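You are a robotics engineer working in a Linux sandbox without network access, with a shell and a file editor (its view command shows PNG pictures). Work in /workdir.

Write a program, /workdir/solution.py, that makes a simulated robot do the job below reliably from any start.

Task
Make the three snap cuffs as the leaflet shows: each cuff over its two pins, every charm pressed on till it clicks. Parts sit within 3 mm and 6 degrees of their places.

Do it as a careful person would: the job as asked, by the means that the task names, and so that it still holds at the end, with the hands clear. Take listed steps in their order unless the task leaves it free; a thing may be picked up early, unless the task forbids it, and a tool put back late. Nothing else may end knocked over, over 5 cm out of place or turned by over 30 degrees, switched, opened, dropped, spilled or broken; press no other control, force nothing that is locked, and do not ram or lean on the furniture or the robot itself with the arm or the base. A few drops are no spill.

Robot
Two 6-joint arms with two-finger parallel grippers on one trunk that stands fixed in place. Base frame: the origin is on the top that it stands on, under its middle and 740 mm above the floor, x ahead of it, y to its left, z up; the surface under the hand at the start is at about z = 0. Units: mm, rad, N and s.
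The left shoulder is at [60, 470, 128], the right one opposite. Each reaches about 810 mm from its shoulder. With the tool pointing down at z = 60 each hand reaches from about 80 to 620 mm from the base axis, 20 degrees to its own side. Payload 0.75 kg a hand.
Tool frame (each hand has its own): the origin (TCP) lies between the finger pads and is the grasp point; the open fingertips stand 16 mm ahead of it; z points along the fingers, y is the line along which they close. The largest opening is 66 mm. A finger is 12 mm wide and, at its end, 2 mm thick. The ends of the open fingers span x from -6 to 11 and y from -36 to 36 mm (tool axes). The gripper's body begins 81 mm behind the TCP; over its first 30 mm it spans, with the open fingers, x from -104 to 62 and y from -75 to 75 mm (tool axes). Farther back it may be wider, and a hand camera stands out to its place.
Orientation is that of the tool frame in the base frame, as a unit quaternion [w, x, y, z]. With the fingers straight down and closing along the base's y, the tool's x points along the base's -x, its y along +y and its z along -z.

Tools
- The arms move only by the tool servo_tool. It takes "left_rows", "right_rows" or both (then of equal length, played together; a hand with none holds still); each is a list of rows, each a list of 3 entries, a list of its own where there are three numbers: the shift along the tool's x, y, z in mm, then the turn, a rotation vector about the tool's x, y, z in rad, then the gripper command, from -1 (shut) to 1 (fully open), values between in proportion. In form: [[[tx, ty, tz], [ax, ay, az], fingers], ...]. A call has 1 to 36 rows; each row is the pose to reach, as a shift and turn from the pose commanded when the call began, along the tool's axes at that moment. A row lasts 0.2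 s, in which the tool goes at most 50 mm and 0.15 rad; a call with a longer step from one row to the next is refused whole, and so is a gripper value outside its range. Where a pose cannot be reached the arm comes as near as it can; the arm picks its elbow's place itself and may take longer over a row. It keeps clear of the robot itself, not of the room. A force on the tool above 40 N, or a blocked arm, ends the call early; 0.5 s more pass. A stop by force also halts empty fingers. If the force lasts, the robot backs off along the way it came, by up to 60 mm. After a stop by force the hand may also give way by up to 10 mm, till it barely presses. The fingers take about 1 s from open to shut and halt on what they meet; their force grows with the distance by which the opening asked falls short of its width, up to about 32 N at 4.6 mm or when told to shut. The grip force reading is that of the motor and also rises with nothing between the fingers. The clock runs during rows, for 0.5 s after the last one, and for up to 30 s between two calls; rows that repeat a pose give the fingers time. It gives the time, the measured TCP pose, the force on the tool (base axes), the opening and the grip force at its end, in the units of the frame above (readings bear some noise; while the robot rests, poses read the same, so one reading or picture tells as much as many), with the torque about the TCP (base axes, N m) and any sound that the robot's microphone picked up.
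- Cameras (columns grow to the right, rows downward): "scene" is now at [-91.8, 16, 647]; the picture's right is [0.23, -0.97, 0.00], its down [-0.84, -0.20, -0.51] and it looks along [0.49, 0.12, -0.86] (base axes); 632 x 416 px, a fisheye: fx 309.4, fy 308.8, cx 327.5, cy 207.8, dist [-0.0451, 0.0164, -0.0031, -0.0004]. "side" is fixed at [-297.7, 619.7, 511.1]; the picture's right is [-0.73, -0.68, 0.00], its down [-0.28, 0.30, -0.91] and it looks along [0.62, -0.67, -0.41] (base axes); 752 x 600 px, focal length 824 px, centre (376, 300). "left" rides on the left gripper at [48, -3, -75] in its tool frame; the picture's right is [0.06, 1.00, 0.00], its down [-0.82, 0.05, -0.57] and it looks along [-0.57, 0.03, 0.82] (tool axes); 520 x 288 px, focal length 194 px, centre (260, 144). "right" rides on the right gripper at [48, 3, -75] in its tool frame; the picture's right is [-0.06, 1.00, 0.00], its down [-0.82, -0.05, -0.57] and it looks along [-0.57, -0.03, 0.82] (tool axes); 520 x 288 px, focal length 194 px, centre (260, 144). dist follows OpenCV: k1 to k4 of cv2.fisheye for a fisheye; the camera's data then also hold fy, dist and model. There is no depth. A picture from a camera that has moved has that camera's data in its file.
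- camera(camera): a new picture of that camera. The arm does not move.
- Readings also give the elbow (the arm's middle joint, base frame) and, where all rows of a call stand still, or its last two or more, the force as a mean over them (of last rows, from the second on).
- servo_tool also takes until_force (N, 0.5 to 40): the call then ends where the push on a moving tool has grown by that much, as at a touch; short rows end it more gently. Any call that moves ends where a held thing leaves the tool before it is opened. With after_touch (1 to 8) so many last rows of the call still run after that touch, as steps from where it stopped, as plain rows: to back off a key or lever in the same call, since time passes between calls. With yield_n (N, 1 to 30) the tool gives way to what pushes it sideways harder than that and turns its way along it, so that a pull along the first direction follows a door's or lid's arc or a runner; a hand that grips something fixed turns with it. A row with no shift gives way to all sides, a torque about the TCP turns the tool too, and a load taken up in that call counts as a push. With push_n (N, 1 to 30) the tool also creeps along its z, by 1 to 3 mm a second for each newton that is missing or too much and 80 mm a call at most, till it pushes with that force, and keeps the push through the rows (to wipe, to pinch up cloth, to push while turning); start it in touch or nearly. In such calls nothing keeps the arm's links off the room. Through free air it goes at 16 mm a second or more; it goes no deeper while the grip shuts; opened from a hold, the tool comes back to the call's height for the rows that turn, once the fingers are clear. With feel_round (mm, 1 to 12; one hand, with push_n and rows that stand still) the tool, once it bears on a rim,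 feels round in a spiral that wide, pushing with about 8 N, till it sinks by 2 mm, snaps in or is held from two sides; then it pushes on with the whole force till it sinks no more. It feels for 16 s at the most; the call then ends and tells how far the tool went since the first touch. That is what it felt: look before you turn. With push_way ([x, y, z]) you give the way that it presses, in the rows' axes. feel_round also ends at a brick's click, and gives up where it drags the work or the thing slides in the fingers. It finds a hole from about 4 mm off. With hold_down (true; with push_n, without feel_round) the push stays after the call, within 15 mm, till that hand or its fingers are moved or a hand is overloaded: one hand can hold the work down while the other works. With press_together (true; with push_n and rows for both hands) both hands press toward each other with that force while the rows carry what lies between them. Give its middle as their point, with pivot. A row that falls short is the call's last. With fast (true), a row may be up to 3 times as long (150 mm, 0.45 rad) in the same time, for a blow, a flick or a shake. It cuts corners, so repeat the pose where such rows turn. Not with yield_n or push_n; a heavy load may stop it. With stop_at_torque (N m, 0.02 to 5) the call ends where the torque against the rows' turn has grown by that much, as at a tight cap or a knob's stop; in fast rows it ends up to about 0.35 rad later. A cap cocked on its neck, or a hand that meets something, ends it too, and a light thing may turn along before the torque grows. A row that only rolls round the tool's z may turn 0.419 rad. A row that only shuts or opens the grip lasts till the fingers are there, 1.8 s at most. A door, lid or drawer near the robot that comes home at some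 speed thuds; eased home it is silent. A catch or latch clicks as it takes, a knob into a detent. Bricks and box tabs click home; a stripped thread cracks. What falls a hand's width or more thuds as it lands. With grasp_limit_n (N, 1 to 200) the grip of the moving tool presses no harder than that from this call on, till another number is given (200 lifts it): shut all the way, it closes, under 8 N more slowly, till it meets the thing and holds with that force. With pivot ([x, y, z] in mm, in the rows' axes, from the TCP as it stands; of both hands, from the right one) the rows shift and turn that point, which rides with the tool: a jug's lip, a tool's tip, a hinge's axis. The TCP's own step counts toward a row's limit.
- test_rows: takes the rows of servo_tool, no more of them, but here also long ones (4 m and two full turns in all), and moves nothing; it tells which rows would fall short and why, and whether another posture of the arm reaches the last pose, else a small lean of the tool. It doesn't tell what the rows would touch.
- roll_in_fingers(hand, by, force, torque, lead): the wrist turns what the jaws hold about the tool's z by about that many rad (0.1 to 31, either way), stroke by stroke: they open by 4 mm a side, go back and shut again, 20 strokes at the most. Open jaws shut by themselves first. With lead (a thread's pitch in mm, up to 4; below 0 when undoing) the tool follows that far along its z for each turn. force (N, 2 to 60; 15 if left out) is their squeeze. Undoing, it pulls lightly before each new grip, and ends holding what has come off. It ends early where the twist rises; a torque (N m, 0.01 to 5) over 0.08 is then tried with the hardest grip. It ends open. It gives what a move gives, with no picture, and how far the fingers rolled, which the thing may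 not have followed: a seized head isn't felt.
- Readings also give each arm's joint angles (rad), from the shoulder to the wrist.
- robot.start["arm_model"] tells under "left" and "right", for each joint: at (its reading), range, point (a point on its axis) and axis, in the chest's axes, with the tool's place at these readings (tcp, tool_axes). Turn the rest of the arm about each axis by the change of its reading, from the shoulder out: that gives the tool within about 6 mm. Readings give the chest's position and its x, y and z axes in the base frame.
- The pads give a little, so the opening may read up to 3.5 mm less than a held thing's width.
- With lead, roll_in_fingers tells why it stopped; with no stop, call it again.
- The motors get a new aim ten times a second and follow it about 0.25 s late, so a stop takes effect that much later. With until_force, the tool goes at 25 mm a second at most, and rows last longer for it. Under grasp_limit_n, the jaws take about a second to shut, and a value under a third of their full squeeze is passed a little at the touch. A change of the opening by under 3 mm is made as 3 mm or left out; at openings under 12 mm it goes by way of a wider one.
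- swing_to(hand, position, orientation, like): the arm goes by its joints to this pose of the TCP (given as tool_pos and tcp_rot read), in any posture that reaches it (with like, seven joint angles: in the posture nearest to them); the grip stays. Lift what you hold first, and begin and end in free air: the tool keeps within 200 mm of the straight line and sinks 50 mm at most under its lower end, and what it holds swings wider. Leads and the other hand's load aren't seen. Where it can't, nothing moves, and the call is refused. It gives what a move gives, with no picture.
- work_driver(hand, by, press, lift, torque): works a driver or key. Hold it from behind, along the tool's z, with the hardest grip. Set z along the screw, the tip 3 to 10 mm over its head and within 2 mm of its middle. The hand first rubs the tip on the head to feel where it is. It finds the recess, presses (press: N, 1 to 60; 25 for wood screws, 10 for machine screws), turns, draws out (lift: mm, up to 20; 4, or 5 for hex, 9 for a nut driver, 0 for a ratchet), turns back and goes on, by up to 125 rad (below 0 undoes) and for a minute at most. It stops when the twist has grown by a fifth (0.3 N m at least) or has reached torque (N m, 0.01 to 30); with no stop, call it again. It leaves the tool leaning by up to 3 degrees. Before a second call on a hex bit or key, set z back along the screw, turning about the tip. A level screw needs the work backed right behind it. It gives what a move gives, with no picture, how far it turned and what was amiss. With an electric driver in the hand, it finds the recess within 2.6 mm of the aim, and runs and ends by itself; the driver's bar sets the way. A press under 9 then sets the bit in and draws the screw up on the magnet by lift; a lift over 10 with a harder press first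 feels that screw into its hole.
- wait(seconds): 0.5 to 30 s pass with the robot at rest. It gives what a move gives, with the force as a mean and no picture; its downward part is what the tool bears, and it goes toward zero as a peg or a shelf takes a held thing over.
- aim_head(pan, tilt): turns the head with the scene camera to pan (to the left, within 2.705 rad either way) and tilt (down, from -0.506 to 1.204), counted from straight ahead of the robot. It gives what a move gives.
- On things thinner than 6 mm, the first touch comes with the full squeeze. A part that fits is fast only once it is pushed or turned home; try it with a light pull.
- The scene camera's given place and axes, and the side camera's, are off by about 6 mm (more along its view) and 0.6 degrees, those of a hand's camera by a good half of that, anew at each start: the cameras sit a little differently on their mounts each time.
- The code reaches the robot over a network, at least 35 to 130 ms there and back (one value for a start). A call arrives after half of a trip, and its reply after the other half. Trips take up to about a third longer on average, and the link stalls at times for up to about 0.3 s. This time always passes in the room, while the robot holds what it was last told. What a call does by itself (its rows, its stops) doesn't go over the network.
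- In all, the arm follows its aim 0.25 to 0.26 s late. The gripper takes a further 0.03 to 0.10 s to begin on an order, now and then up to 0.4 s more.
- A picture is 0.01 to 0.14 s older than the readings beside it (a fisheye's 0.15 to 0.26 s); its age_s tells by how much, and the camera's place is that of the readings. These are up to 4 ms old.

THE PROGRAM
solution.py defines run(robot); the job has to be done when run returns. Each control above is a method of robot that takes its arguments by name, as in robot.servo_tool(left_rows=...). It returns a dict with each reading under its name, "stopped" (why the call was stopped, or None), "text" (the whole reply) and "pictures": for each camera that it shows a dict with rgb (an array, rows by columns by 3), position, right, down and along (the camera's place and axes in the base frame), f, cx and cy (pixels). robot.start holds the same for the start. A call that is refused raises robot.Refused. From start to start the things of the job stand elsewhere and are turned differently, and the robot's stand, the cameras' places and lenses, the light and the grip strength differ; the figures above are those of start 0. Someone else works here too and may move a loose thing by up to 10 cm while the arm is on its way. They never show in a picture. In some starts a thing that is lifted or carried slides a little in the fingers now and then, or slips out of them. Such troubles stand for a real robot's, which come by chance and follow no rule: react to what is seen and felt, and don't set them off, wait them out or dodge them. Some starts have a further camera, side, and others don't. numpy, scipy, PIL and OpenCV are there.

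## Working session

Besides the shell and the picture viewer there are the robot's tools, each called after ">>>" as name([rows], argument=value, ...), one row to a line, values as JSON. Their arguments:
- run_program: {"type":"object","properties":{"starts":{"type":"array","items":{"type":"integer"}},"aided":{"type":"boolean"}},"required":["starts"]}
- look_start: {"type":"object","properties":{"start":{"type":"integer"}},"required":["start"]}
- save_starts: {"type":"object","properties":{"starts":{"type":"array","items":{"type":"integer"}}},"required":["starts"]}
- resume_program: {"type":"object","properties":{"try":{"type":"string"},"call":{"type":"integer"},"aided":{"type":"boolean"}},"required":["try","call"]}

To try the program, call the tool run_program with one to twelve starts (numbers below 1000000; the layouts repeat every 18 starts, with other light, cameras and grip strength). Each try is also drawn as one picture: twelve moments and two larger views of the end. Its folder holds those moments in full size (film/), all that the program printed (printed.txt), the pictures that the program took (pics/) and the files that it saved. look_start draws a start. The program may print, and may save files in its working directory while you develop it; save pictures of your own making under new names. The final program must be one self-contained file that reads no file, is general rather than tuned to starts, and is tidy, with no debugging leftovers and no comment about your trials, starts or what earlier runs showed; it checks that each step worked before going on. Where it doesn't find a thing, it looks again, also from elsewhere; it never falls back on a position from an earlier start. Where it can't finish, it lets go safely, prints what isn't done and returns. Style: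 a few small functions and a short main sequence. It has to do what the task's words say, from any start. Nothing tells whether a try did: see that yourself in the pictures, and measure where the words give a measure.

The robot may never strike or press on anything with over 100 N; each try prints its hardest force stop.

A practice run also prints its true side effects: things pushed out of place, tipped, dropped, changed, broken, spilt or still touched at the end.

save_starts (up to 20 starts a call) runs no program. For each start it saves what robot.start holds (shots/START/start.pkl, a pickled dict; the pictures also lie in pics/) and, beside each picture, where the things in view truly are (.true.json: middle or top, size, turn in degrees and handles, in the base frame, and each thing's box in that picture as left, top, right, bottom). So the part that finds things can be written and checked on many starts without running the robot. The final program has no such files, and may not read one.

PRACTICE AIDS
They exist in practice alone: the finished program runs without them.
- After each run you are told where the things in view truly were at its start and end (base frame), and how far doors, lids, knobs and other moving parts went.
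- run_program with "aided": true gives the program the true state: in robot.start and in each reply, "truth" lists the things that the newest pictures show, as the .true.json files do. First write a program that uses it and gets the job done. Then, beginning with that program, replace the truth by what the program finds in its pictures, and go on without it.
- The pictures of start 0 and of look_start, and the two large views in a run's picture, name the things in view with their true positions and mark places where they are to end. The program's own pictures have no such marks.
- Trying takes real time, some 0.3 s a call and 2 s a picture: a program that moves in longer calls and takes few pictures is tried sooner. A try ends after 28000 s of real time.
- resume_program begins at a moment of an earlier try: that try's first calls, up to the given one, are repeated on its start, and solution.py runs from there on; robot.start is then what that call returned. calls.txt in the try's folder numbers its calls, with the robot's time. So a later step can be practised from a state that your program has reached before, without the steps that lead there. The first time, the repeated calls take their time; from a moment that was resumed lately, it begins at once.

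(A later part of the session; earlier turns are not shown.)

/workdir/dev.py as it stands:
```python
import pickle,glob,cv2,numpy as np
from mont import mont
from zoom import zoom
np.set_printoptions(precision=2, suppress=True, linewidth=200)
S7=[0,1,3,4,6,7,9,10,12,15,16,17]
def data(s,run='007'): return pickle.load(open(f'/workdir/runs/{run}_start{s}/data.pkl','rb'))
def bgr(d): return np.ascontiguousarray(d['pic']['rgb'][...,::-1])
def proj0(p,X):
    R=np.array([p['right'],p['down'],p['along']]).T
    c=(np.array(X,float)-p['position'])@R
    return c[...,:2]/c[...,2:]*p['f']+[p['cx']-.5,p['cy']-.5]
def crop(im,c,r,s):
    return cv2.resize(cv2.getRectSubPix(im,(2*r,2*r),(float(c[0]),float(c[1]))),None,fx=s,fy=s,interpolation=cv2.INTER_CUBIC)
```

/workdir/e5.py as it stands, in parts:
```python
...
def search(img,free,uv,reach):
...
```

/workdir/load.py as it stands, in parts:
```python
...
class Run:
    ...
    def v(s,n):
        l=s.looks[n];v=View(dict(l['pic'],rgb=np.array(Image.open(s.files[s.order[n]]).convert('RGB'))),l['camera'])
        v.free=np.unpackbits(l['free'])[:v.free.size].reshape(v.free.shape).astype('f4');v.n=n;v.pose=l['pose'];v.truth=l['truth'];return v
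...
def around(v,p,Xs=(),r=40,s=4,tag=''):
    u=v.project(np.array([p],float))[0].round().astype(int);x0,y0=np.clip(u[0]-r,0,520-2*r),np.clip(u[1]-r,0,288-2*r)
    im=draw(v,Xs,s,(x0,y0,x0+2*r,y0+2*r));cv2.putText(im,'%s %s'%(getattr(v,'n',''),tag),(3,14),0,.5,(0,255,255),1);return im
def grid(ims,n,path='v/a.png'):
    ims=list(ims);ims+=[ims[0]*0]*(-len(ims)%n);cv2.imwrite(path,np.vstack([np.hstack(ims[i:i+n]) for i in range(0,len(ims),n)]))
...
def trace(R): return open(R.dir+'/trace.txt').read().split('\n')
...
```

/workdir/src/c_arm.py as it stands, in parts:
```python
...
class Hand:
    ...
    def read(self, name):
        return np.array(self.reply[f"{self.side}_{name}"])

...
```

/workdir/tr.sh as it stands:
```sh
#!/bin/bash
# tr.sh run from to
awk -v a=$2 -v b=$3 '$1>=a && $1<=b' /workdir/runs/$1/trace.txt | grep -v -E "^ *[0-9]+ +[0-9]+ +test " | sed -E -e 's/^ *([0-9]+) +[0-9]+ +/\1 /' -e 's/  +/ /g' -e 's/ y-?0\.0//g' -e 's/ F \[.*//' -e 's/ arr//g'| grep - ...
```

```bash
cd /workdir; cat src/b_vision.py; cat load.py mkt.py ed.py
```

```text
# ---------------------------------------------------------------- pictures and outline fitting

def sample(image, uv):
    flat = uv.reshape(-1, uv.shape[-2], 2).astype("f4")
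    values = cv2.remap(image, flat, None, cv2.INTER_LINEAR, borderMode=cv2.BORDER_REPLICATE)
    return values.reshape(uv.shape[:-1] + image.shape[2:])


def toned(colours):
    """Log colours in which shadows count for less."""
    light = colours.mean(-1, keepdims=True)
    return 0.6 * light + 1.5 * (colours - light)


def camera_pose(picture):
    return pose(picture["position"], np.transpose([picture[k] for k in ("right", "down", "along")]))


class View:
    """A picture as logs of red, green, blue and their maximum, the camera's pose, and the part that the fingers leave free."""

    def __init__(self, picture, camera):
        self.picture, self.camera = picture, camera
        self.image = np.log(np.dstack([picture["rgb"], picture["rgb"].max(-1)]).astype("f4") + 25)
        self.free = np.pad(np.ones(np.subtract(self.image.shape[:2], 6), "f4"), 3)
        down, right = np.gradient(self.image[..., :3], axis=(0, 1))
        self.grain = cv2.GaussianBlur(np.stack([right * right, right * down, down * down], -1).sum(2), (0, 0), 0.7)

    def project(self, X):
        p, c = self.picture, apply(inv(self.camera), X)
        uv = c[..., :2] / np.maximum(c[..., 2:], 1)
        if "dist" in p:
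            angle = np.arctan(norm(uv, axis=-1, keepdims=True))
            uv = unit(uv) * angle * (1 + sum(k * angle ** (2 * i + 2) for i, k in enumerate(p["dist"])))
        return uv * [p["f"], p.get("fy", p["f"])] + [p["cx"] - 0.5, p["cy"] - 0.5]

    def hide(self, X):
        cv2.fillPoly(self.free, [self.project(X).round().astype("i4")], 0)
        cv2.polylines(self.free, [self.project(X).round().astype("i4")], True, 0, 7)

    def contrast(self, uv, normal, tint, width=1.5):
        return ((sample(self.image, uv - width * normal) - sample(self.image, uv + width * normal)) * tint).sum(-1)

    def edginess(self, uv, normal):
        """How clearly an edge of any kind runs across each normal, up to 1."""
        grain, (x, y) = sample(self.grain, uv), normal.T
        across, along = (np.sqrt(abs((grain * np.c_[a * a, 2 * a * b, b * b]).sum(-1))) for a, b in ((x, y), (y, -x)))
        return np.tanh((across - 1.5 * along) / 0.06) * sample(self.free, uv)

    def edges(self, uv, normal, tint, reach):
        """Offset of the nearest strong fall of each tint along each normal, and its weight."""
        s = np.arange(-reach - 1.5, reach + 1.6, 0.5)
        profile = (sample(self.image, uv[:, None] + s[:, None] * normal[:, None]) * tint[:, None]).sum(-1)
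        fall, s = np.maximum(profile[:, :-3] - profile[:, 3:], 0), s[:-3] + 0.75
        best = np.argmax(fall * np.exp(-0.5 * (s / (1.2 * reach)) ** 2), 1)
        peak = fall[np.arange(len(best)), best]
        w = np.maximum(fall - 0.6 * peak[:, None], 0) * (abs(s - s[best, None]) < 2.1) + 1e-9
        return w @ s / w.sum(1), np.minimum(peak / 0.1, 1) * (sample(self.free, uv) > 0.99)


def line(a, b, count):
    """Edge points, each with a second point just ahead of it; the inside lies to their right."""
    points = np.linspace(a, b, 2 * count + 1)[1::2]
    return np.stack([points, points + 0.1 * unit(np.subtract(b, a))], 1)


def rectangle(x, half_x, half_y, z, step):
    corners = np.array([[x - half_x, half_y, z], [x + half_x, half_y, z], [x + half_x, -half_y, z], [x - half_x, -half_y, z]])
    return np.concatenate([line(a, b, max(4, int(norm(b - a) / step))) for a, b in zip(corners, np.roll(corners, -1, 0))])


def circle(x, radius, z, count):
    a = -(np.arange(count)[:, None] + [0, 0.01]) * 2 * np.pi / count
    return np.stack([x + radius * np.cos(a), radius * np.sin(a), z + 0 * a], -1)


def normals(uv):
    return unit(uv[:, 1] - uv[:, 0])[:, ::-1] * [1, -1]


def fit(outline, measure, sigma, reaches, x=None):
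    """Robustly fit the parameters of outline(x) to edges; gives x, its information and the misses."""
    sigma = np.asarray(sigma, float)
    x, prior = np.zeros(len(sigma)) if x is None else x, np.diag(sigma ** -2)
    for reach in reaches:
        uv = outline(x)
        normal = normals(uv)
        offset, weight = measure(uv[:, 0], normal, reach)
        J = np.stack([((outline(x + e) - uv)[:, 0] * normal).sum(1) / e.sum() for e in np.diag(sigma / 1000)], 1)
        step = np.zeros(len(x))
        for _ in range(6):
            weighted = J.T * 4 * weight / (1 + ((offset - J @ step) / max(0.5, reach / 4)) ** 2)
            step = np.linalg.solve(weighted @ J + prior, weighted @ offset - prior @ x)
        x = x + step
    return x, weighted @ J, (abs(offset - J @ step) < 0.8) & (weight > 0.4)


def locate(view, model, guess, sigma, search, halo=0.01):
    """Pose of a model (edge points, tints) near a guess, its information, and the share of edges that agree."""
    points, tint = model
    ahead = apply(inv(view.camera) @ guess, points)[:, 0, 2] > 40
    points, tint = points[ahead], tint[ahead]

    def outline(x):
        uv = view.project(apply(guess @ nudge(x), points))
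        return uv + x[6] * normals(uv)[:, None]

    uv, sigma = outline(np.zeros(7)), np.r_[sigma, halo]
    normal, middle, best = normals(uv), view.project(guess[:3, 3]), []
    steps = np.arange(-search, search + 1, 2.0)
    shifts = np.stack(np.meshgrid(steps, steps), -1).reshape(-1, 1, 2)
    for turn, scale in itertools.product(*(((-0.06, -0.03, 0, 0.03, 0.06),) * 2 if search > 16 else ((0,), (0,)))):
        moved = (uv[:, 0] - middle) @ rot(turn * UP)[:2, :2] * (1 + scale) + middle + shifts
        score = (np.clip(view.contrast(moved, normal, tint, 2), -0.2, 0.2) * sample(view.free, moved)).sum(1)
        best.append((score.max(), moved[score.argmax()]))
    found = max(best, key=lambda b: b[0])[1]
    x = fit(outline, lambda p, n, _: (((found - p) * n).sum(1), 0.02 * sample(view.free, found)), sigma, (20, 20))[0]
    x, information, agree = fit(outline, lambda p, n, r: view.edges(p, n, tint, r), sigma, (6, 4, 3, 2, 2), x)
    return guess @ nudge(x), information[:6, :6], agree.sum() / max(sample(view.free, outline(x)[:, 0]).sum(), 20)


def tinted(*parts):
    return np.concatenate([p for p, _ in parts]), np.concatenate([np.tile(t, (len(p), 1)) for p, t in parts])


# ---------------------------------------------------------------- the things

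CUFFS = {"brown": (46, ("teal", "yellow", "teal")),
         "black": (0, ("red", "white", "white", "red")),
         "beige": (-46, ("purple", "green", "purple"))}
WOOD, PALE, COOL = (1.3, 0.3, -0.9, 0), (0.4, 0.7, 0.4, 0), (-1, 0, 1, 0)
DARK, BRIGHT = (-0.33, -0.33, -0.33, 0), (0, 0, 0, 1)
RING_TINT = {"brown": (-0.5, 0, 1, 0), "black": BRIGHT, "beige": (-1.3, -0.3, 1.4, 0)}
LEATHER = {"brown": (-0.1, -0.45, -0.65), "black": (-0.8, -0.8, -0.7), "beige": (0.7, 0.52, 0.2)}
FINGER = np.concatenate([line([7.9, 7.9, -14], [5.3, 2.6, -1.4], 10), line([3.5, 0, 0], [-3.3, 0, 0], 5),
                         line([-5.3, 0.15, -1.5], [-15.5, 3.06, -30], 14)])
FINGER_SHADOW = np.array([[-26, 6, -60], [-4.8, 0, 0], [5, 0, 0], [5, 2, 0], [13.8, 19.7, -42], [13.8, 80, -42], [-43, 80, -60], [-43, 6, -60]])


def sockets(colour):
    count = len(CUFFS[colour][1])
    return 34 * (np.arange(count) - (count - 1) / 2)


def seat(jig, colour):
    """Pose of a cuff on its pins; a cuff's frame has x along it and its origin under its middle."""
    return jig @ pose([CUFFS[colour][0], 0, 20], rot(UP * np.pi / 2))


def jig_model(covered=()):
    ridges = [(rectangle(x, 9, 104, 20, 8), PALE) for colour, (x, _) in CUFFS.items() if colour not in covered]
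    return tinted((rectangle(0, 70, 115, 12, 4), WOOD), *ridges)


def box(u, v, half_u, half_v):
    return np.clip(0.5 - np.maximum(abs(u) - half_u, abs(v) - half_v) / 2, 0, 1)


class Map:
    """The table from above, in cells of 2 mm, with colours relative to the bare table."""

    def __init__(self, view, z):
        self.x, self.y = np.mgrid[0:640:2, -560:400:2]
        image = sample(view.image, view.project(np.stack([self.x, self.y, z + 0 * self.x], -1)))[..., :3]
        self.image = image - np.median(image[40:230], (0, 1))

    def match(self, cues, turns, size=140):
        """Best place for a set of cues, each a map of likeness and a template that it should fill."""
        x, y = np.mgrid[-size:size + 1:2, -size:size + 1:2]
        best = []
        for a in np.radians(turns):
            score = 1
            for likeness, template in cues:
                kernel = template(x * np.cos(a) + y * np.sin(a), y * np.cos(a) - x * np.sin(a)).astype("f4")
                kernel /= kernel[kernel > 0].sum()
                score = score * cv2.filter2D(likeness.astype("f4"), -1, kernel, borderType=cv2.BORDER_CONSTANT).clip(0)
            best.append((score.max(), self.x.flat[score.argmax()], self.y.flat[score.argmax()], a))
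        score, x, y, a = max(best)
        return pose([x, y, 0], rot(a * UP)), score ** (1 / len(cues))

    def find_jig(self):
        wood = np.clip((self.image[..., 0] - self.image[..., 2]) / 0.35, 0, 1)
        return self.match([(wood, lambda u, v: 3 * box(u, v, 70, 115) - 2 * box(u, v, 84, 129))], np.arange(-30, 31, 1.5))

    def find_cuff(self, colour):
        def near_socket(u, v):
            return np.hypot(abs(u[..., None] - sockets(colour)).min(-1), v)

        miss = self.image - LEATHER[colour]
        light = miss.mean(-1)
        leather = np.exp(-(light / 0.6) ** 2 - (norm(miss - light[..., None], axis=-1) / 0.25) ** 2)
        metal = np.clip(1.3 - (self.image[..., 0] - self.image[..., 2]) / 0.3, 0, 1) * np.clip(1.5 + self.image[..., 2] / 0.3, 0, 1)
        return self.match([(leather, lambda u, v: 1.4 * box(u, v, 100, 9) * (near_socket(u, v) > 12) - 0.4 * box(u, v, 112, 20) * (near_socket(u, v) > 12)),
                           (metal, lambda u, v: 1.15 * (near_socket(u, v) < 8) - 0.15 * box(u, v, 100, 8))], np.arange(-90, 90, 2.5))

    def find_leaflet(self, jig):
        """The leaflet's foot edge; its x points into the leaflet."""
        light = cv2.GaussianBlur(self.image.mean(-1), (0, 0), 1)
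        rise = np.clip((np.roll(light, -2, 0) - np.roll(light, 2, 0)) / 0.25, -1, 1) * (self.x > jig[0, 3] + 90)
        return self.match([(rise, lambda u, v: box(u, v, 2, 205))], np.arange(-24, 25, 1.0), 210)

    def blobs(self, least):
        """Places, colours and scores of the patches of a charm's size that differ from all that is around them."""
        core, around = (cv2.GaussianBlur(toned(self.image), (0, 0), blur) for blur in (1.8, 1))
        steps = circle(0, 8, 0, 12)[:, 0, :2].round().astype(int)
        score = np.sort([norm(core - np.roll(around, step, (0, 1)), axis=-1) for step in steps], 0)[:4].mean(0)
        peak = (score == cv2.dilate(score, np.ones((11, 11)))) & (score > least)
        return np.c_[self.x[peak], self.y[peak], np.full(peak.sum(), 12.0)], cv2.GaussianBlur(self.image, (0, 0), 1.5)[peak], score[peak]

    def clutter(self):
        """How far the surroundings of each cell are from bare table."""
        tones = cv2.GaussianBlur(toned(self.image), (0, 0), 1.5)
        edges = norm(np.concatenate(np.gradient(tones, axis=(0, 1)), -1), axis=-1)
        return cv2.dilate(edges + 0.05 * norm(tones, axis=-1), cv2.getStructuringElement(cv2.MORPH_ELLIPSE, (35, 35)))
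import glob,pickle,time
for f in sorted(glob.glob('/workdir/src/[a-i]_*.py')): exec(compile(open(f).read(),f,'exec'))
from dev import S7,data,bgr,mont,zoom,crop
np.set_printoptions(precision=2, suppress=True, linewidth=200)
def got(path):
    k=pickle.load(open(path,'rb'))
    for a,b in k.items():
        if isinstance(b,dict) and 'camera' in b: k[a]=View(b['picture'],b['camera']);k[a].free=b['free'].astype('f4')
    return k
def draw(v,Xs,s=2,box=(0,0,520,250)):
    im=cv2.resize(v.picture['rgb'][box[1]:box[3],box[0]:box[2],::-1],None,fx=s,fy=s,interpolation=cv2.INTER_CUBIC)
    for X,col in zip(Xs,[(0,0,255),(255,0,0),(0,200,0),(0,255,255)]*9):
        uv=v.project(X[:,0] if X.ndim==3 else X)
        for u in uv[sample(v.free,uv)>.5]: cv2.circle(im,tuple(((u-box[:2]+.5)*s).astype(int)),1,col,-1)
    return im
def charms7():
    out=pickle.load(open('/workdir/charms7.pkl','rb'))
    for k in out:
        b=k['v'];k['v']=View(b['picture'],b['camera']);k['v'].free=b['free'].astype('f4')
    return out
from PIL import Image
class Run:
    def __init__(s,name):
        s.dir='/workdir/runs/'+name;s.d=pickle.load(open(s.dir+'/log.pkl','rb'));s.looks={l['n']:l for l in s.d['looks']};s.jig=s.d['jig']
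        s.files=sorted(f for f in glob.glob(s.dir+'/pics/*.png') if ('left' in f or 'right' in f) and '/000_' not in f)
        s.files.sort(key=lambda f:int(f.split('/')[-1].split('_')[0]));s.order={l['n']:i for i,l in enumerate(s.d['looks'])}
    def v(s,n):
        l=s.looks[n];v=View(dict(l['pic'],rgb=np.array(Image.open(s.files[s.order[n]]).convert('RGB'))),l['camera'])
        v.free=np.unpackbits(l['free'])[:v.free.size].reshape(v.free.shape).astype('f4');v.n=n;v.pose=l['pose'];v.truth=l['truth'];return v
def TT(x,y,z,yaw=0): return pose([x,y,z],rot(np.radians(yaw)*UP))
def around(v,p,Xs=(),r=40,s=4,tag=''):
    u=v.project(np.array([p],float))[0].round().astype(int);x0,y0=np.clip(u[0]-r,0,520-2*r),np.clip(u[1]-r,0,288-2*r)
    im=draw(v,Xs,s,(x0,y0,x0+2*r,y0+2*r));cv2.putText(im,'%s %s'%(getattr(v,'n',''),tag),(3,14),0,.5,(0,255,255),1);return im
def grid(ims,n,path='v/a.png'):
    ims=list(ims);ims+=[ims[0]*0]*(-len(ims)%n);cv2.imwrite(path,np.vstack([np.hstack(ims[i:i+n]) for i in range(0,len(ims),n)]))
import re
def parseT(t):
    m=re.search(r'T\((\S+) (\S+) (\S+) y(\S+) t',t);return TT(*map(float,m.groups()))
def trace(R): return open(R.dir+'/trace.txt').read().split('\n')
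def inserts(R):
    out=[];held=None
    for l in trace(R):
        w=l.split()
        if len(w)>3 and w[2]=='insert' and w[3] in 'LR': held=parseT(l)[:3,3];col=w[-2];idx=int(w[-1])
        if len(w)>3 and w[2]=='rings' and held is not None: out.append((R.v(int(w[4][1:])),held,parseT(l),col,idx));held=None
    return out
from ds import *
import types
def mk(name):
    R=Run(name);t=faketable(R);t.laid=list(CUFFS);hs=[]
    for side in ('right','left'):
        h=Hand.__new__(Hand);h.side=side;h.table=t;h.chain=Chain(R.d['start'],side);h.errors,h.mount=R.d['hands'][side];h.sign=1 if side=='left' else -1;hs.append(h)
    t.hands=hs;return R,t
if __name__=='__main__':
  for name in ('027_start29','027_start31'):
    R,t=mk(name)
    print(name,t.hands[0].chain.low,t.hands[0].chain.high)
    for h in t.hands: print(h.side,h.errors[:6]*57.3)
    h=t.hands[1]
    for p in ((186,114,0),(206,144,0),(180,174,0)):
      p=np.array(p,float)
      for turn in (-90,-60,-30,0,30,60,90):
        s=''
        for lean in (39,-46):
            g=pose(p+5*UP,downward(h.bearing(p)+turn,lean));q=h.chain.solve(g,h.errors)
            s+=' | %d w%d c%d %s'%(h.fits(g),norm(h.chain.wrist(g)),t.clear(apply(g,BODY)),None if q is None else ''.join('-+'[int(x>hi)] if not lo<x<hi else '.' for x,lo,hi in zip(q,h.chain.low,h.chain.high)))
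        if p[1]!=144: print(p[:2],turn,s)
def sub(f,*pairs):
    s=open(f).read()
    for a,b in zip(pairs[::2],pairs[1::2]):
        assert a in s,(f,a)
        s=s.replace(a,b)
    open(f,'w').write(s)
def cut(f,a,b,new):
    s=open(f).read();i=s.index(a);j=s.index(b,i+1) if b else len(s)
    open(f,'w').write(s[:i]+new+s[j:])
```

```bash
cd /workdir; ./tr.sh 030_start61 485 580 "spot|rim |park" 150 | head -90
```

```text
487 >> heard: snap
488 move T(312.3 12.6 27.4 y-117.8 t12) miss [-0.2 -0.2 -0.5 0.1 0.2 -0. ]
488 press -> True 28.8:1 28.9:2 28.8:1 28.6:9 28.6:10 28.6:10 28.5:13 28.4:15 28.2:16 27.4:12 27.9:-5 dxy [-1.3 -1.3 -1.4 -0.2 0.1 -0.1]
489 grip -> 30 29.60
490 insert -> True
490 set_charm black 3
490 fetch red
490 inspect [ 340. -134. 12.]
492 approach -> R yaw 50 (0) lean 0
499 inspect -> Charm(red T(334.4 -130.7 9.5 y-0.5 t22) n3) TRUE red [325.0, -138.0, 7.0] t23
499 fetch -> Charm(red T(334.4 -130.7 9.5 y-0.5 t22) n3)
499 pick Charm(red T(334.4 -130.7 9.5 y-0.5 t22) n3) 
501 approach -> R yaw 81 (30) lean 0
502 grip -> 32 32.50
502 close_on R T(334.4 -130.7 9.5 y-0.5 t22)
505 settle -> [-0.9 0.1 -0.5 -0.1 0.2 -0.1]
506 move T(332.8 -130.6 4.7 y-98.8 t0) miss [-1.2 -1.8 -2.2 -0.5 0.3 0. ]
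514 settle -> [-0.3 -0.7 -2.4 -0.3 0.2 -0.2]
515 move T(333.2 -129.9 27.2 y-98.6 t0) miss [ 1.3 1.2 4.8 0.7 -0.3 -0.1]
517 move T(336.1 -130.5 30.8 y-173.8 t0) miss [1.7 1.4 5.9 0.3 0. 0.4]
517 approach -> R yaw 6 (-45) lean 0
518 grip -> 32 32.50
518 close_on R T(334.4 -130.7 9.5 y-0.5 t22)
521 settle -> [ 0.4 -0.2 1.4 -0.1 0.1 0.1]
522 move T(333.4 -131.2 4.8 y-173.8 t0) miss [-0.5 -1.9 -7.9 -0.5 0.2 -0.2]
523 pick !! Ungrippable('a charm could not be gripped')
523 set_charm !! Ungrippable('a charm could not be gripped')
523 let_go 
525 move T(300.0 -470.0 260.0 y180.0 t0) miss [ 2.1 -0.6 4.8 -0.9 -0.5 -0.2]
528 survey -> v528 T(314.0 -4.0 0.0 t0) (278,12,0.5) (280,-22,0.5) (290,12,0.4) (290,48,0.5) (292,-22,0.5) (312,120,0.4) (314,-130,0.4) (326,46,0.4) (
528 set_charm black 3
528 fetch red
528 inspect [ 340. -134. 12.]
530 move T(342.6 -130.9 57.0 y-129.8 t0) miss [-4. 2.4 -0.2 0.7 0.3 -0.1]
530 approach -> R yaw 50 (0) lean 0
537 inspect -> Charm(red T(334.4 -131.0 9.5 y-0.6 t22) n3) TRUE red [325.0, -138.0, 7.0] t23
537 fetch -> Charm(red T(334.4 -131.0 9.5 y-0.6 t22) n3)
537 pick Charm(red T(334.4 -131.0 9.5 y-0.6 t22) n3) 
539 approach -> R yaw 81 (30) lean 0
540 grip -> 32 32.50
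540 close_on R T(334.4 -131.0 9.5 y-0.6 t22)
544 settle -> [-0. 0.2 0.1 -0. 0.3 0.1]
545 move T(332.9 -130.5 4.8 y-98.8 t0) miss [-0.3 -1.2 -2. -0.3 0.2 -0.2]
553 settle -> [-0.2 -0.7 -2.1 -0.3 0.1 -0.4]
554 grip -> 0 16.90
554 close_on -> T(1.4 -1.3 -2.0 y-98.0 t23)
555 >> STOP stopped in row 4 (right hand): the held thing left the tool; the commanded pose is now the measured one
555 pick !! Trouble('a thing slipped out of the right hand')
555 set_charm !! Trouble('a thing slipped out of the right hand')
555 let_go 
558 move T(300.0 -470.0 260.0 y180.0 t0) miss [ 3.4 1.2 6.1 -0.5 -0.6 0.1]
561 survey -> v561 T(314.0 -4.0 0.0 t0) (278,-20,0.5) (278,16,0.5) (290,-20,0.5) (290,16,0.5) (290,50,0.6) (312,-128,0.4) (312,124,0.4) (320,32,0.5) (
561 set_charm black 3
561 fetch red
561 inspect [ 330. -128. 12.]
563 approach -> R yaw 52 (0) lean 0
570 inspect -> Charm(red T(328.2 -129.6 9.5 t0) n3) TRUE red [320.0, -136.0, 7.0] t0
570 fetch -> Charm(red T(328.2 -129.6 9.5 t0) n3)
570 pick Charm(red T(328.2 -129.6 9.5 t0) n3) 
572 approach -> R yaw 82 (30) lean -12
573 grip -> 32 32.00
573 close_on R T(328.2 -129.6 9.5 t0)
578 settle -> [ 0.6 -0.5 0.1 -0.1 0.2 0. ]
579 move T(327.9 -128.8 4.5 y-98.2 t12) miss [-1. -0.6 -3.5 -0.3 0.2 0.1]
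```

```bash
cd /workdir; for r in 030_start43 030_start50; do echo $r; grep -n "not over" runs/$r/trace.txt | head; done; grep -B22 "lay_cuff !!" runs/030_start43/trace.txt | grep -v test | sed -E -e 's/^ *([0-9]+) +[0-9]+ +/\1 /' -e 's/  +/ /g' | cut -c1-170; echo; grep -B14 "lay_cuff !!" runs/030_start50/trace.txt | grep -v test | sed -E -e 's/^ *([0-9]+) +[0-9]+ +/\1 /' -e 's/  +/ /g' | cut -c1-170
```

```text
030_start43
65:  99   171 lay_cuff !! Trouble('the beige cuff is not over its pins')
030_start50
62:  98   173 lay_cuff !! Trouble('the beige cuff is not over its pins')
87: 127   226 lay_cuff !! Trouble('the beige cuff is not over its pins')
77 grip -> 36 35.70
79 rings -> v79 brown T(346.0 -12.1 20.8 y-89.7 t0) [ 0. -0.1 0.8 0.2 -0. 0.3] 0.92
79 clear_jig 
79 lay_cuff beige
79 pick_cuff beige False
79 reach_cuff beige False
81 reach_cuff -> [L T(-0.0 -0.0 -2.0 y180.0 t0) T(306.0 214.0 16.0 y-20.0 t0) T(254.0 -12.0 20.0 y-90.0 t0)]
82 rings -> v82 beige T(304.8 218.7 16.0 y-19.9 t1) [-1.2 4.7 0. -0.5 -1.2 0.1] 1.00
84 settle -> [ 0.1 0.7 -0. 0.2 0. 0.1]
85 rings -> v85 beige T(304.6 218.0 16.0 y-20.0 t1) [-0.1 -0.7 -0.1 -0. 0.1 -0.1] 0.98
86 settle -> [-0.1 -0.2 -0.1 0.2 0. -0. ]
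87 move T(304.7 218.0 14.0 y160.0 t1) miss [ 1.6 0.5 -0.6 0.1 -0.1 -0.1] F [-0.7 0.9 -0.2]
88 grip -> 0 22.90
89 pick_cuff -> [L T(-1.3 1.1 -1.4 y179.8 t0) T(254.0 -12.0 20.0 y-90.0 t0)]
90 lower_cuff L beige T(-1.3 1.1 -1.4 y179.8 t0) T(254.0 -12.0 20.0 y-90.0 t0)
92 rings -> v92 beige T(253.8 -9.9 36.3 y-90.0 t2) [-1.2 0.3 0.4 1.2 -0.1 -0.2] 0.97
93 settle -> [-0.1 -0.1 -0.6 0.3 0.1 0.1]
94 move T(254.1 -11.0 20.2 y90.0 t1) miss [-0.8 1.1 -3.4 0.3 0.3 -0.3] F [-0.3 -1.7 -0.6]
95 move T(254.1 -11.0 17.2 y90.0 t1) miss [-0.6 1. -5.9 0.4 0.2 -0.3] F [-2.6 7.8 -0.8]
96 move T(254.7 -12.0 23.1 y90.2 t1) miss [-0.2 0.1 -0.9 -0.1 0.1 -0. ] F [ 0.2 -0.3 -0.3]
97 grip -> 36 35.70
99 rings -> v99 beige T(255.3 -12.8 25.1 y-89.6 t2) [ 1.3 -0.8 5.1 -1.7 0. 0.4] 1.00
99 lay_cuff !! Trouble('the beige cuff is not over its pins')

81 settle -> [ 0.8 -0.3 0.6 0.2 -0.2 -0.2]
82 rings -> v82 beige T(234.3 235.2 15.9 y-10.5 t2) [ 0.2 0. -0.5 -0.1 -0.6 0. ] 0.77
83 settle -> [ 0.7 0.1 -0.3 0.2 0.1 -0.1]
84 move T(234.3 235.1 13.9 y169.5 t2) miss [ 0.3 0.4 0.3 -0.1 -0. -0.2] F [ 0.6 0.7 -2.7]
85 grip -> 0 22.60
86 pick_cuff -> [L T(-0.5 0.9 -2.1 y-179.8 t0) T(258.0 -8.0 20.0 y-90.0 t0)]
87 lower_cuff L beige T(-0.5 0.9 -2.1 y-179.8 t0) T(258.0 -8.0 20.0 y-90.0 t0)
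89 rings -> v89 beige T(258.3 -7.4 35.2 y-90.2 t2) [-1.1 0.6 0.7 1.8 0.3 0.1] 0.88
92 settle -> [-0. -0.3 -1.3 -0.1 -0. 0.1]
93 move T(258.2 -8.3 19.1 y90.1 t2) miss [-1. 0.9 -2.9 0.4 0.3 -0.3] F [ 3.7 -8.1 0.7]
94 move T(258.2 -8.3 16.1 y90.1 t2) miss [-0.9 0.9 -5.5 0.4 0.3 -0.2] F [-2. 4.9 1.4]
95 move T(259.1 -9.1 21.6 y90.3 t2) miss [ 0. -0.1 -0.3 -0.1 -0.1 -0. ] F [ 1.8 -4. -0.7]
96 grip -> 36 35.90
98 rings -> v98 beige T(258.9 -8.6 24.7 y-89.5 t1) [ 0.9 -0.6 4.7 -0.9 -0.1 0.5] 0.96
98 lay_cuff !! Trouble('the beige cuff is not over its pins')
--
108 settle -> [-0.8 -0.1 -0.1 -0. 0.2 0.1]
109 rings -> v109 beige T(258.9 -8.7 24.4 y-89.7 t1) [-0.3 0. 0.2 -0.2 -0. -0.2] 0.97
110 settle -> [-0.2 0.4 0.1 0. -0.1 -0.1]
111 move T(258.9 -8.7 22.4 y90.3 t1) miss [ 0.2 -2.1 0.3 -0.4 -0.2 0.2] F [-2.9 7.8 -3.4]
112 grip -> 0 22.60
113 pick_cuff -> [L T(-2.2 -0.1 -2.0 y179.8 t0) T(258.0 -8.0 20.0 y-90.0 t0)]
114 lower_cuff L beige T(-2.2 -0.1 -2.0 y179.8 t0) T(258.0 -8.0 20.0 y-90.0 t0)
116 rings -> v116 beige T(258.0 -7.2 34.4 y-90.0 t0) [-0. -0.2 -1.1 -0.3 0.2 -0.1] 0.87
121 settle -> [-0.3 0.2 -0.7 0.1 0. -0.1]
122 move T(258.1 -5.6 21.1 y89.9 t1) miss [-0.8 1. -2.9 0.5 0.2 -0.2] F [ 1.3 -3.5 0.6]
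123 move T(258.1 -5.6 18.1 y89.9 t1) miss [-0.8 1.2 -5.2 0.5 0.1 -0.1] F [ 4.3 -12.2 5.5]
124 move T(258.9 -6.8 23.3 y89.9 t0) miss [-0.2 -0.1 0. 0. 0.2 -0.2] F [ 2.4 -5.5 1.1]
125 grip -> 36 35.90
127 rings -> v127 beige T(259.1 -8.9 24.8 y-89.8 t1) [ 1.1 -0.9 4.8 -1.1 -0.1 0.2] 0.97
127 lay_cuff !! Trouble('the beige cuff is not over its pins')
```

```bash
cd /workdir; cat > t.py <<'E'
import glob,re
for f in sorted(glob.glob('runs/030_*/trace.txt')):
    L=open(f).read().split('\n');i=0
    while i<len(L):
        w=L[i].split()
        if len(w)>3 and w[2]=='lower_cuff' and w[3] in 'LR':
            s=f.split('/')[1][9:]+' '+w[3]+' '+w[4][:5]
            i+=1
            while 'grip ->' not in L[i]:
                m=re.search(r'move .*miss \[(.*?)\]',L[i])
                if m: s+=' |'+' '.join(m.group(1).split()[:3])
                if 'rings' in L[i]: s+=' R'
                i+=1
            while 'rings' not in L[i]: i+=1
            s+='  => '+' '.join(re.search(r'\[(.*?)\]',L[i]).group(1).split()[:3])
            print(s)
        i+=1
E
python t.py
```

```text
31 L brown R |0.9 -0.4 -1.3 |-0.8 1. -3.8 |0.3 -0.4 -0.7  => -0.1 -0.9 -0.2
31 L beige R |1.1 -0.4 0.9 |0. 1.1 -0.9 |0.3 -0.8 -0.2  => 0.1 -1. -0.7
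31 L black R |0.4 -0.3 0.9 |-0.5 1.1 -0.7 |0. -0. -0.1  => 0.5 -1. -0.1
36 L brown R |0.6 -0.4 0.6 |-0.1 1.1 -3.8 |-0.4 -0. -3.4  => -0.3 -0.7 1.3
36 L beige R |0.3 -0. 1. |0.1 0.1 -0.4 |-0. -0. -0.1  => -0.3 0.4 -0.3
36 L black R |0.2 -0.1 -1. |-0. 0.8 -2.9 |-0.3 -0.2 -0.5  => 0.4 -0.7 0.2
40 L brown R |0.3 -0.2 -0.1 |0.3 0.2 -1.9 |-0.5 0.2 -2.6  => 0.5 -0.4 0.5
40 L beige R |-0.5 -0. -4.1 R |-0.2 0.3 -0. |-0.1 0.6 -0.1 |0.1 -0.1 -0.3  => 0.2 -0. 0.3
40 L black R |0.3 -0.2 1.1 |0. 1.2 -1.5 |-0.4 -0.1 -0.2  => 0.4 -0.9 0.5
41 L brown R |0.4 -0.6 -0.4 |0.2 0.8 -1.6 |-0.1 0.3 -0.3  => 0.3 -0.7 0.3
41 L beige R |0.2 0.6 -0.6 |-0. 0.4 -1.3 |-0.1 0. -0.5  => 0.3 -0.3 0.7
41 L black |-1.9 0.1 -4.3 R |-0.6 0.8 -4. |-0. -0.2 0.3 |-0.4 0.7 -1.6 |0.1 0.6 -2.4  => 0.6 -1.2 0.7
43 L brown R |-0.5 -0.6 4.7 |0.3 -0.2 -1. |-0.3 0.9 -4. |0.4 -1. 0.4  => 0. -0.1 0.8
43 L beige R |-0.8 1.1 -3.4 |-0.6 1. -5.9 |-0.2 0.1 -0.9  => 1.3 -0.8 5.1
43 L beige R |0.4 -0.2 0.2 |-0.2 0.8 -2. |0.1 -0.2 -0.3  => 0.4 -0.8 0.4
43 L black R |0.5 -0.1 0.8 |0.2 0.4 -2. |0.4 -0.7 -0.4  => -0.4 0.3 0.8
45 L brown R |-0.4 -0.4 4.1 |0.1 -0.2 0.5 |0.2 -0.1 -1.4 |-0. 0. -0.3  => 0.2 0.1 -0.6
45 L beige R |0.3 0.5 -0.5 |0.4 0.5 -1.4 |0. -0. -0.3  => 0.4 -0.5 -0.3
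45 L black R |1. 0.1 1.4 |0.3 0.5 -0.9 |-0.2 0. -1.3  => 0.3 -0.5 -0.4
47 L brown R |0.1 0.2 -2.6 |-0.2 0.5 -1.6 |-0.2 0.2 -1.1  => 0.5 -0.3 0.7
47 L beige R |0.2 0.4 -1. |0.4 0.3 -1.1 |0.1 -0.5 -1.  => -0.3 -0.1 -0.7
47 L black R |1. -0. 0.1 |-0. 0.7 -1.2 |-0.4 0.4 -0.7  => 0.7 -1. 0.
49 L brown R |-0.1 -0.1 4.5 |0.7 0.9 -0.8 |-0.4 1.3 -2.4 |-0.1 0.1 -2.  => 0.2 -1.2 1.1
49 L beige R |0.3 -0.8 1. |0. 0.1 -1.8 |0.5 0.2 -0.2  => -0.7 -0.5 0.9
49 L black R |0.7 -0.4 0.7 |-0.2 1. -2.2 |-0.2 -0.3 -0.7  => 0.5 -0.7 0.4
50 L brown R |0.2 0.1 -0.6 |-0.3 1.2 -2. |0.4 -0.9 -0.5  => 0.2 -0.5 0.8
50 L beige R |-1. 0.9 -2.9 |-0.9 0.9 -5.5 |0. -0.1 -0.3  => 0.9 -0.6 4.7
50 L beige R |-0.8 1. -2.9 |-0.8 1.2 -5.2 |-0.2 -0.1 0.  => 1.1 -0.9 4.8
50 L beige R |0.2 -0.3 1. |0.7 0.8 -1.5 |-0.2 0.3 0.  => 0.2 -1.1 0.4
50 L black R |0.6 -0.3 0.5 |-0.3 0.2 -1.7 |0. -0.5 -0.3  => 0.6 0.3 0.9
52 L brown R |1.3 -0.6 1. |0.5 -0.1 -1.9 |0.1 0.6 -0.8  => -0.1 -0.3 -0.1
52 L beige R |0.1 0.1 -2.3 |-0.1 0.2 -2.3 |-0. -0.1 -0.2  => 0.6 -0.1 0.2
52 L black R |0.3 -0. -1.6 |0.6 0.6 -1.8 |0.2 0. -0.3  => -0.2 -0.4 0.3
58 L brown R |-0.9 1.2 -4.7 |-0.1 -0.3 1.2 |-0.7 -0.1 -1.7 |0. 0. -0.1  => 1. 0.2 0.8
58 L beige R |0.1 0.5 -2.8 |-0.4 0.5 -5. |-0.3 -0.1 -1.4  => 0.3 -0.5 0.5
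58 L black R |-0.8 2.3 -3.7 |0.3 0.9 -1.8 |-0.2 0.5 -1.8 |-0.5 -0.4 -0.2  => 0.9 0. 0.8
61 L brown R |0.4 -0.1 1.8 |-0.6 0.3 -1.3 |-0. 0. -0.2  => 0.9 0.4 0.2
61 L beige R |-0.3 0.6 -0.6 |0.1 0.4 -1.1 |-0.3 0.3 -0.2  => 0.5 -0.4 -0.5
61 L black R |0.1 0.1 -0.1 |0.4 0.2 -1.2 |0.2 0. -0.3  => -0.2 -0.1 -0.6
```

```bash
cd /workdir; ./tr.sh 030_start61 579 640 "spot|rim |park" 150 | head -50; cat > t.py <<'E'
from load import *
R=Run('030_start61')
ns=[n for n in R.looks if 490<n<640];print(ns)
ims=[around(R.v(n),[331,-130,9],r=60,s=3) for n in ns[:12]]
grid(ims,4)
print(R.jig)
E
python t.py
```

```text
579 move T(327.9 -128.8 4.5 y-98.2 t12) miss [-1. -0.6 -3.5 -0.3 0.2 0.1]
587 settle -> [-1. -0.6 -3.4 -0.4 0.1 0.1]
588 move T(328.9 -128.3 27.9 y-98.3 t12) miss [ 1.3 1.9 5.4 0.5 -0.5 0.1]
590 move T(326.9 -131.3 30.6 y-128.2 t12) miss [ 1.2 0.4 4.3 0.4 -0.1 0.1]
590 approach -> R yaw 52 (0) lean -12
591 grip -> 32 32.00
591 close_on R T(328.2 -129.6 9.5 t0)
593 settle -> [ 0.4 0.2 1.2 0.3 -0.2 -0. ]
594 move T(328.5 -128.7 4.5 y-128.2 t12) miss [ 0.1 -0.1 -8.2 -0.5 0.5 -0.2]
595 move T(328.4 -128.6 32.8 y-128.0 t13) miss [ 0.9 1.8 3.4 0.5 -0.3 0.3]
595 pick !! Ungrippable('a charm could not be gripped')
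595 set_charm !! Ungrippable('a charm could not be gripped')
595 let_go 
600 survey -> v600 T(314.0 -4.0 0.0 t0) (280,-24,0.5) (280,10,0.5) (292,-26,0.6) (292,10,0.6) (312,-134,0.4) (312,118,0.4) (326,48,0.4) (334,-134,0.0)
600 set_charm black 3
600 fetch red
600 inspect [ 334. -134. 12.]
602 move T(336.5 -130.9 57.0 y-129.2 t0) miss [-1.3 5. 2.3 0.8 -0.4 0.2]
602 approach -> R yaw 51 (0) lean 0
609 inspect -> Charm(red T(328.3 -129.7 9.5 t0) n3) TRUE red [320.0, -136.0, 7.0] t0
609 fetch -> Charm(red T(328.3 -129.7 9.5 t0) n3)
609 pick Charm(red T(328.3 -129.7 9.5 t0) n3) 
611 approach -> R yaw 82 (30) lean -12
612 grip -> 32 32.00
612 close_on R T(328.3 -129.7 9.5 t0)
618 settle -> [0.8 0.2 0.1 0.3 0. 0.3]
619 move T(327.5 -128.8 4.5 y-98.2 t12) miss [-0.9 -1.6 -3.5 -0.4 0.3 0.1]
625 move T(327.5 -128.8 4.5 y-98.2 t12) miss [-0.9 -2.1 -3.5 -0.3 0.2 0. ]
626 move T(327.5 -128.8 4.5 y-98.2 t12) miss [-1.1 -2.2 -3.5 -0.3 0.2 0.1]
627 move T(327.5 -128.8 4.5 y-98.2 t12) miss [-1.1 -2.2 -3.5 -0.4 0.1 -0.2]
627 settle -> [-1.1 -2.2 -3.5 -0.4 0.1 -0.2]
628 move T(328.7 -126.6 28.0 y-98.0 t12) miss [ 1.5 1.7 3.5 0.5 -0.4 -0. ]
630 move T(327.0 -131.4 30.6 y-128.2 t12) miss [ 1.5 -0.6 4.9 0.6 -0.4 -0.1]
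630 approach -> R yaw 52 (0) lean -12
631 grip -> 32 32.00
631 close_on R T(328.3 -129.7 9.5 t0)
634 settle -> [ 0.9 -0.3 0.5 -0.1 -0.2 -0.2]
635 move T(328.6 -128.8 4.5 y-128.2 t12) miss [-0.2 0.1 -8.4 -0.4 0.6 0. ]
636 pick !! Ungrippable('a charm could not be gripped')
636 set_charm !! Ungrippable('a charm could not be gripped')
636 set_charm beige 0
636 fetch purple
636 inspect [474. 12. 12.]
638 approach -> R yaw 49 (0) lean -24
[493, 496, 499, 503, 519, 531, 534, 537, 541, 564, 567, 570, 574, 592, 603, 606, 609, 613, 632, 639]
[[  1.   0.   0. 314.]
 [  0.   1.   0.  -4.]
 [  0.   0.   1.   0.]
 [  0.   0.   0.   1.]]
```

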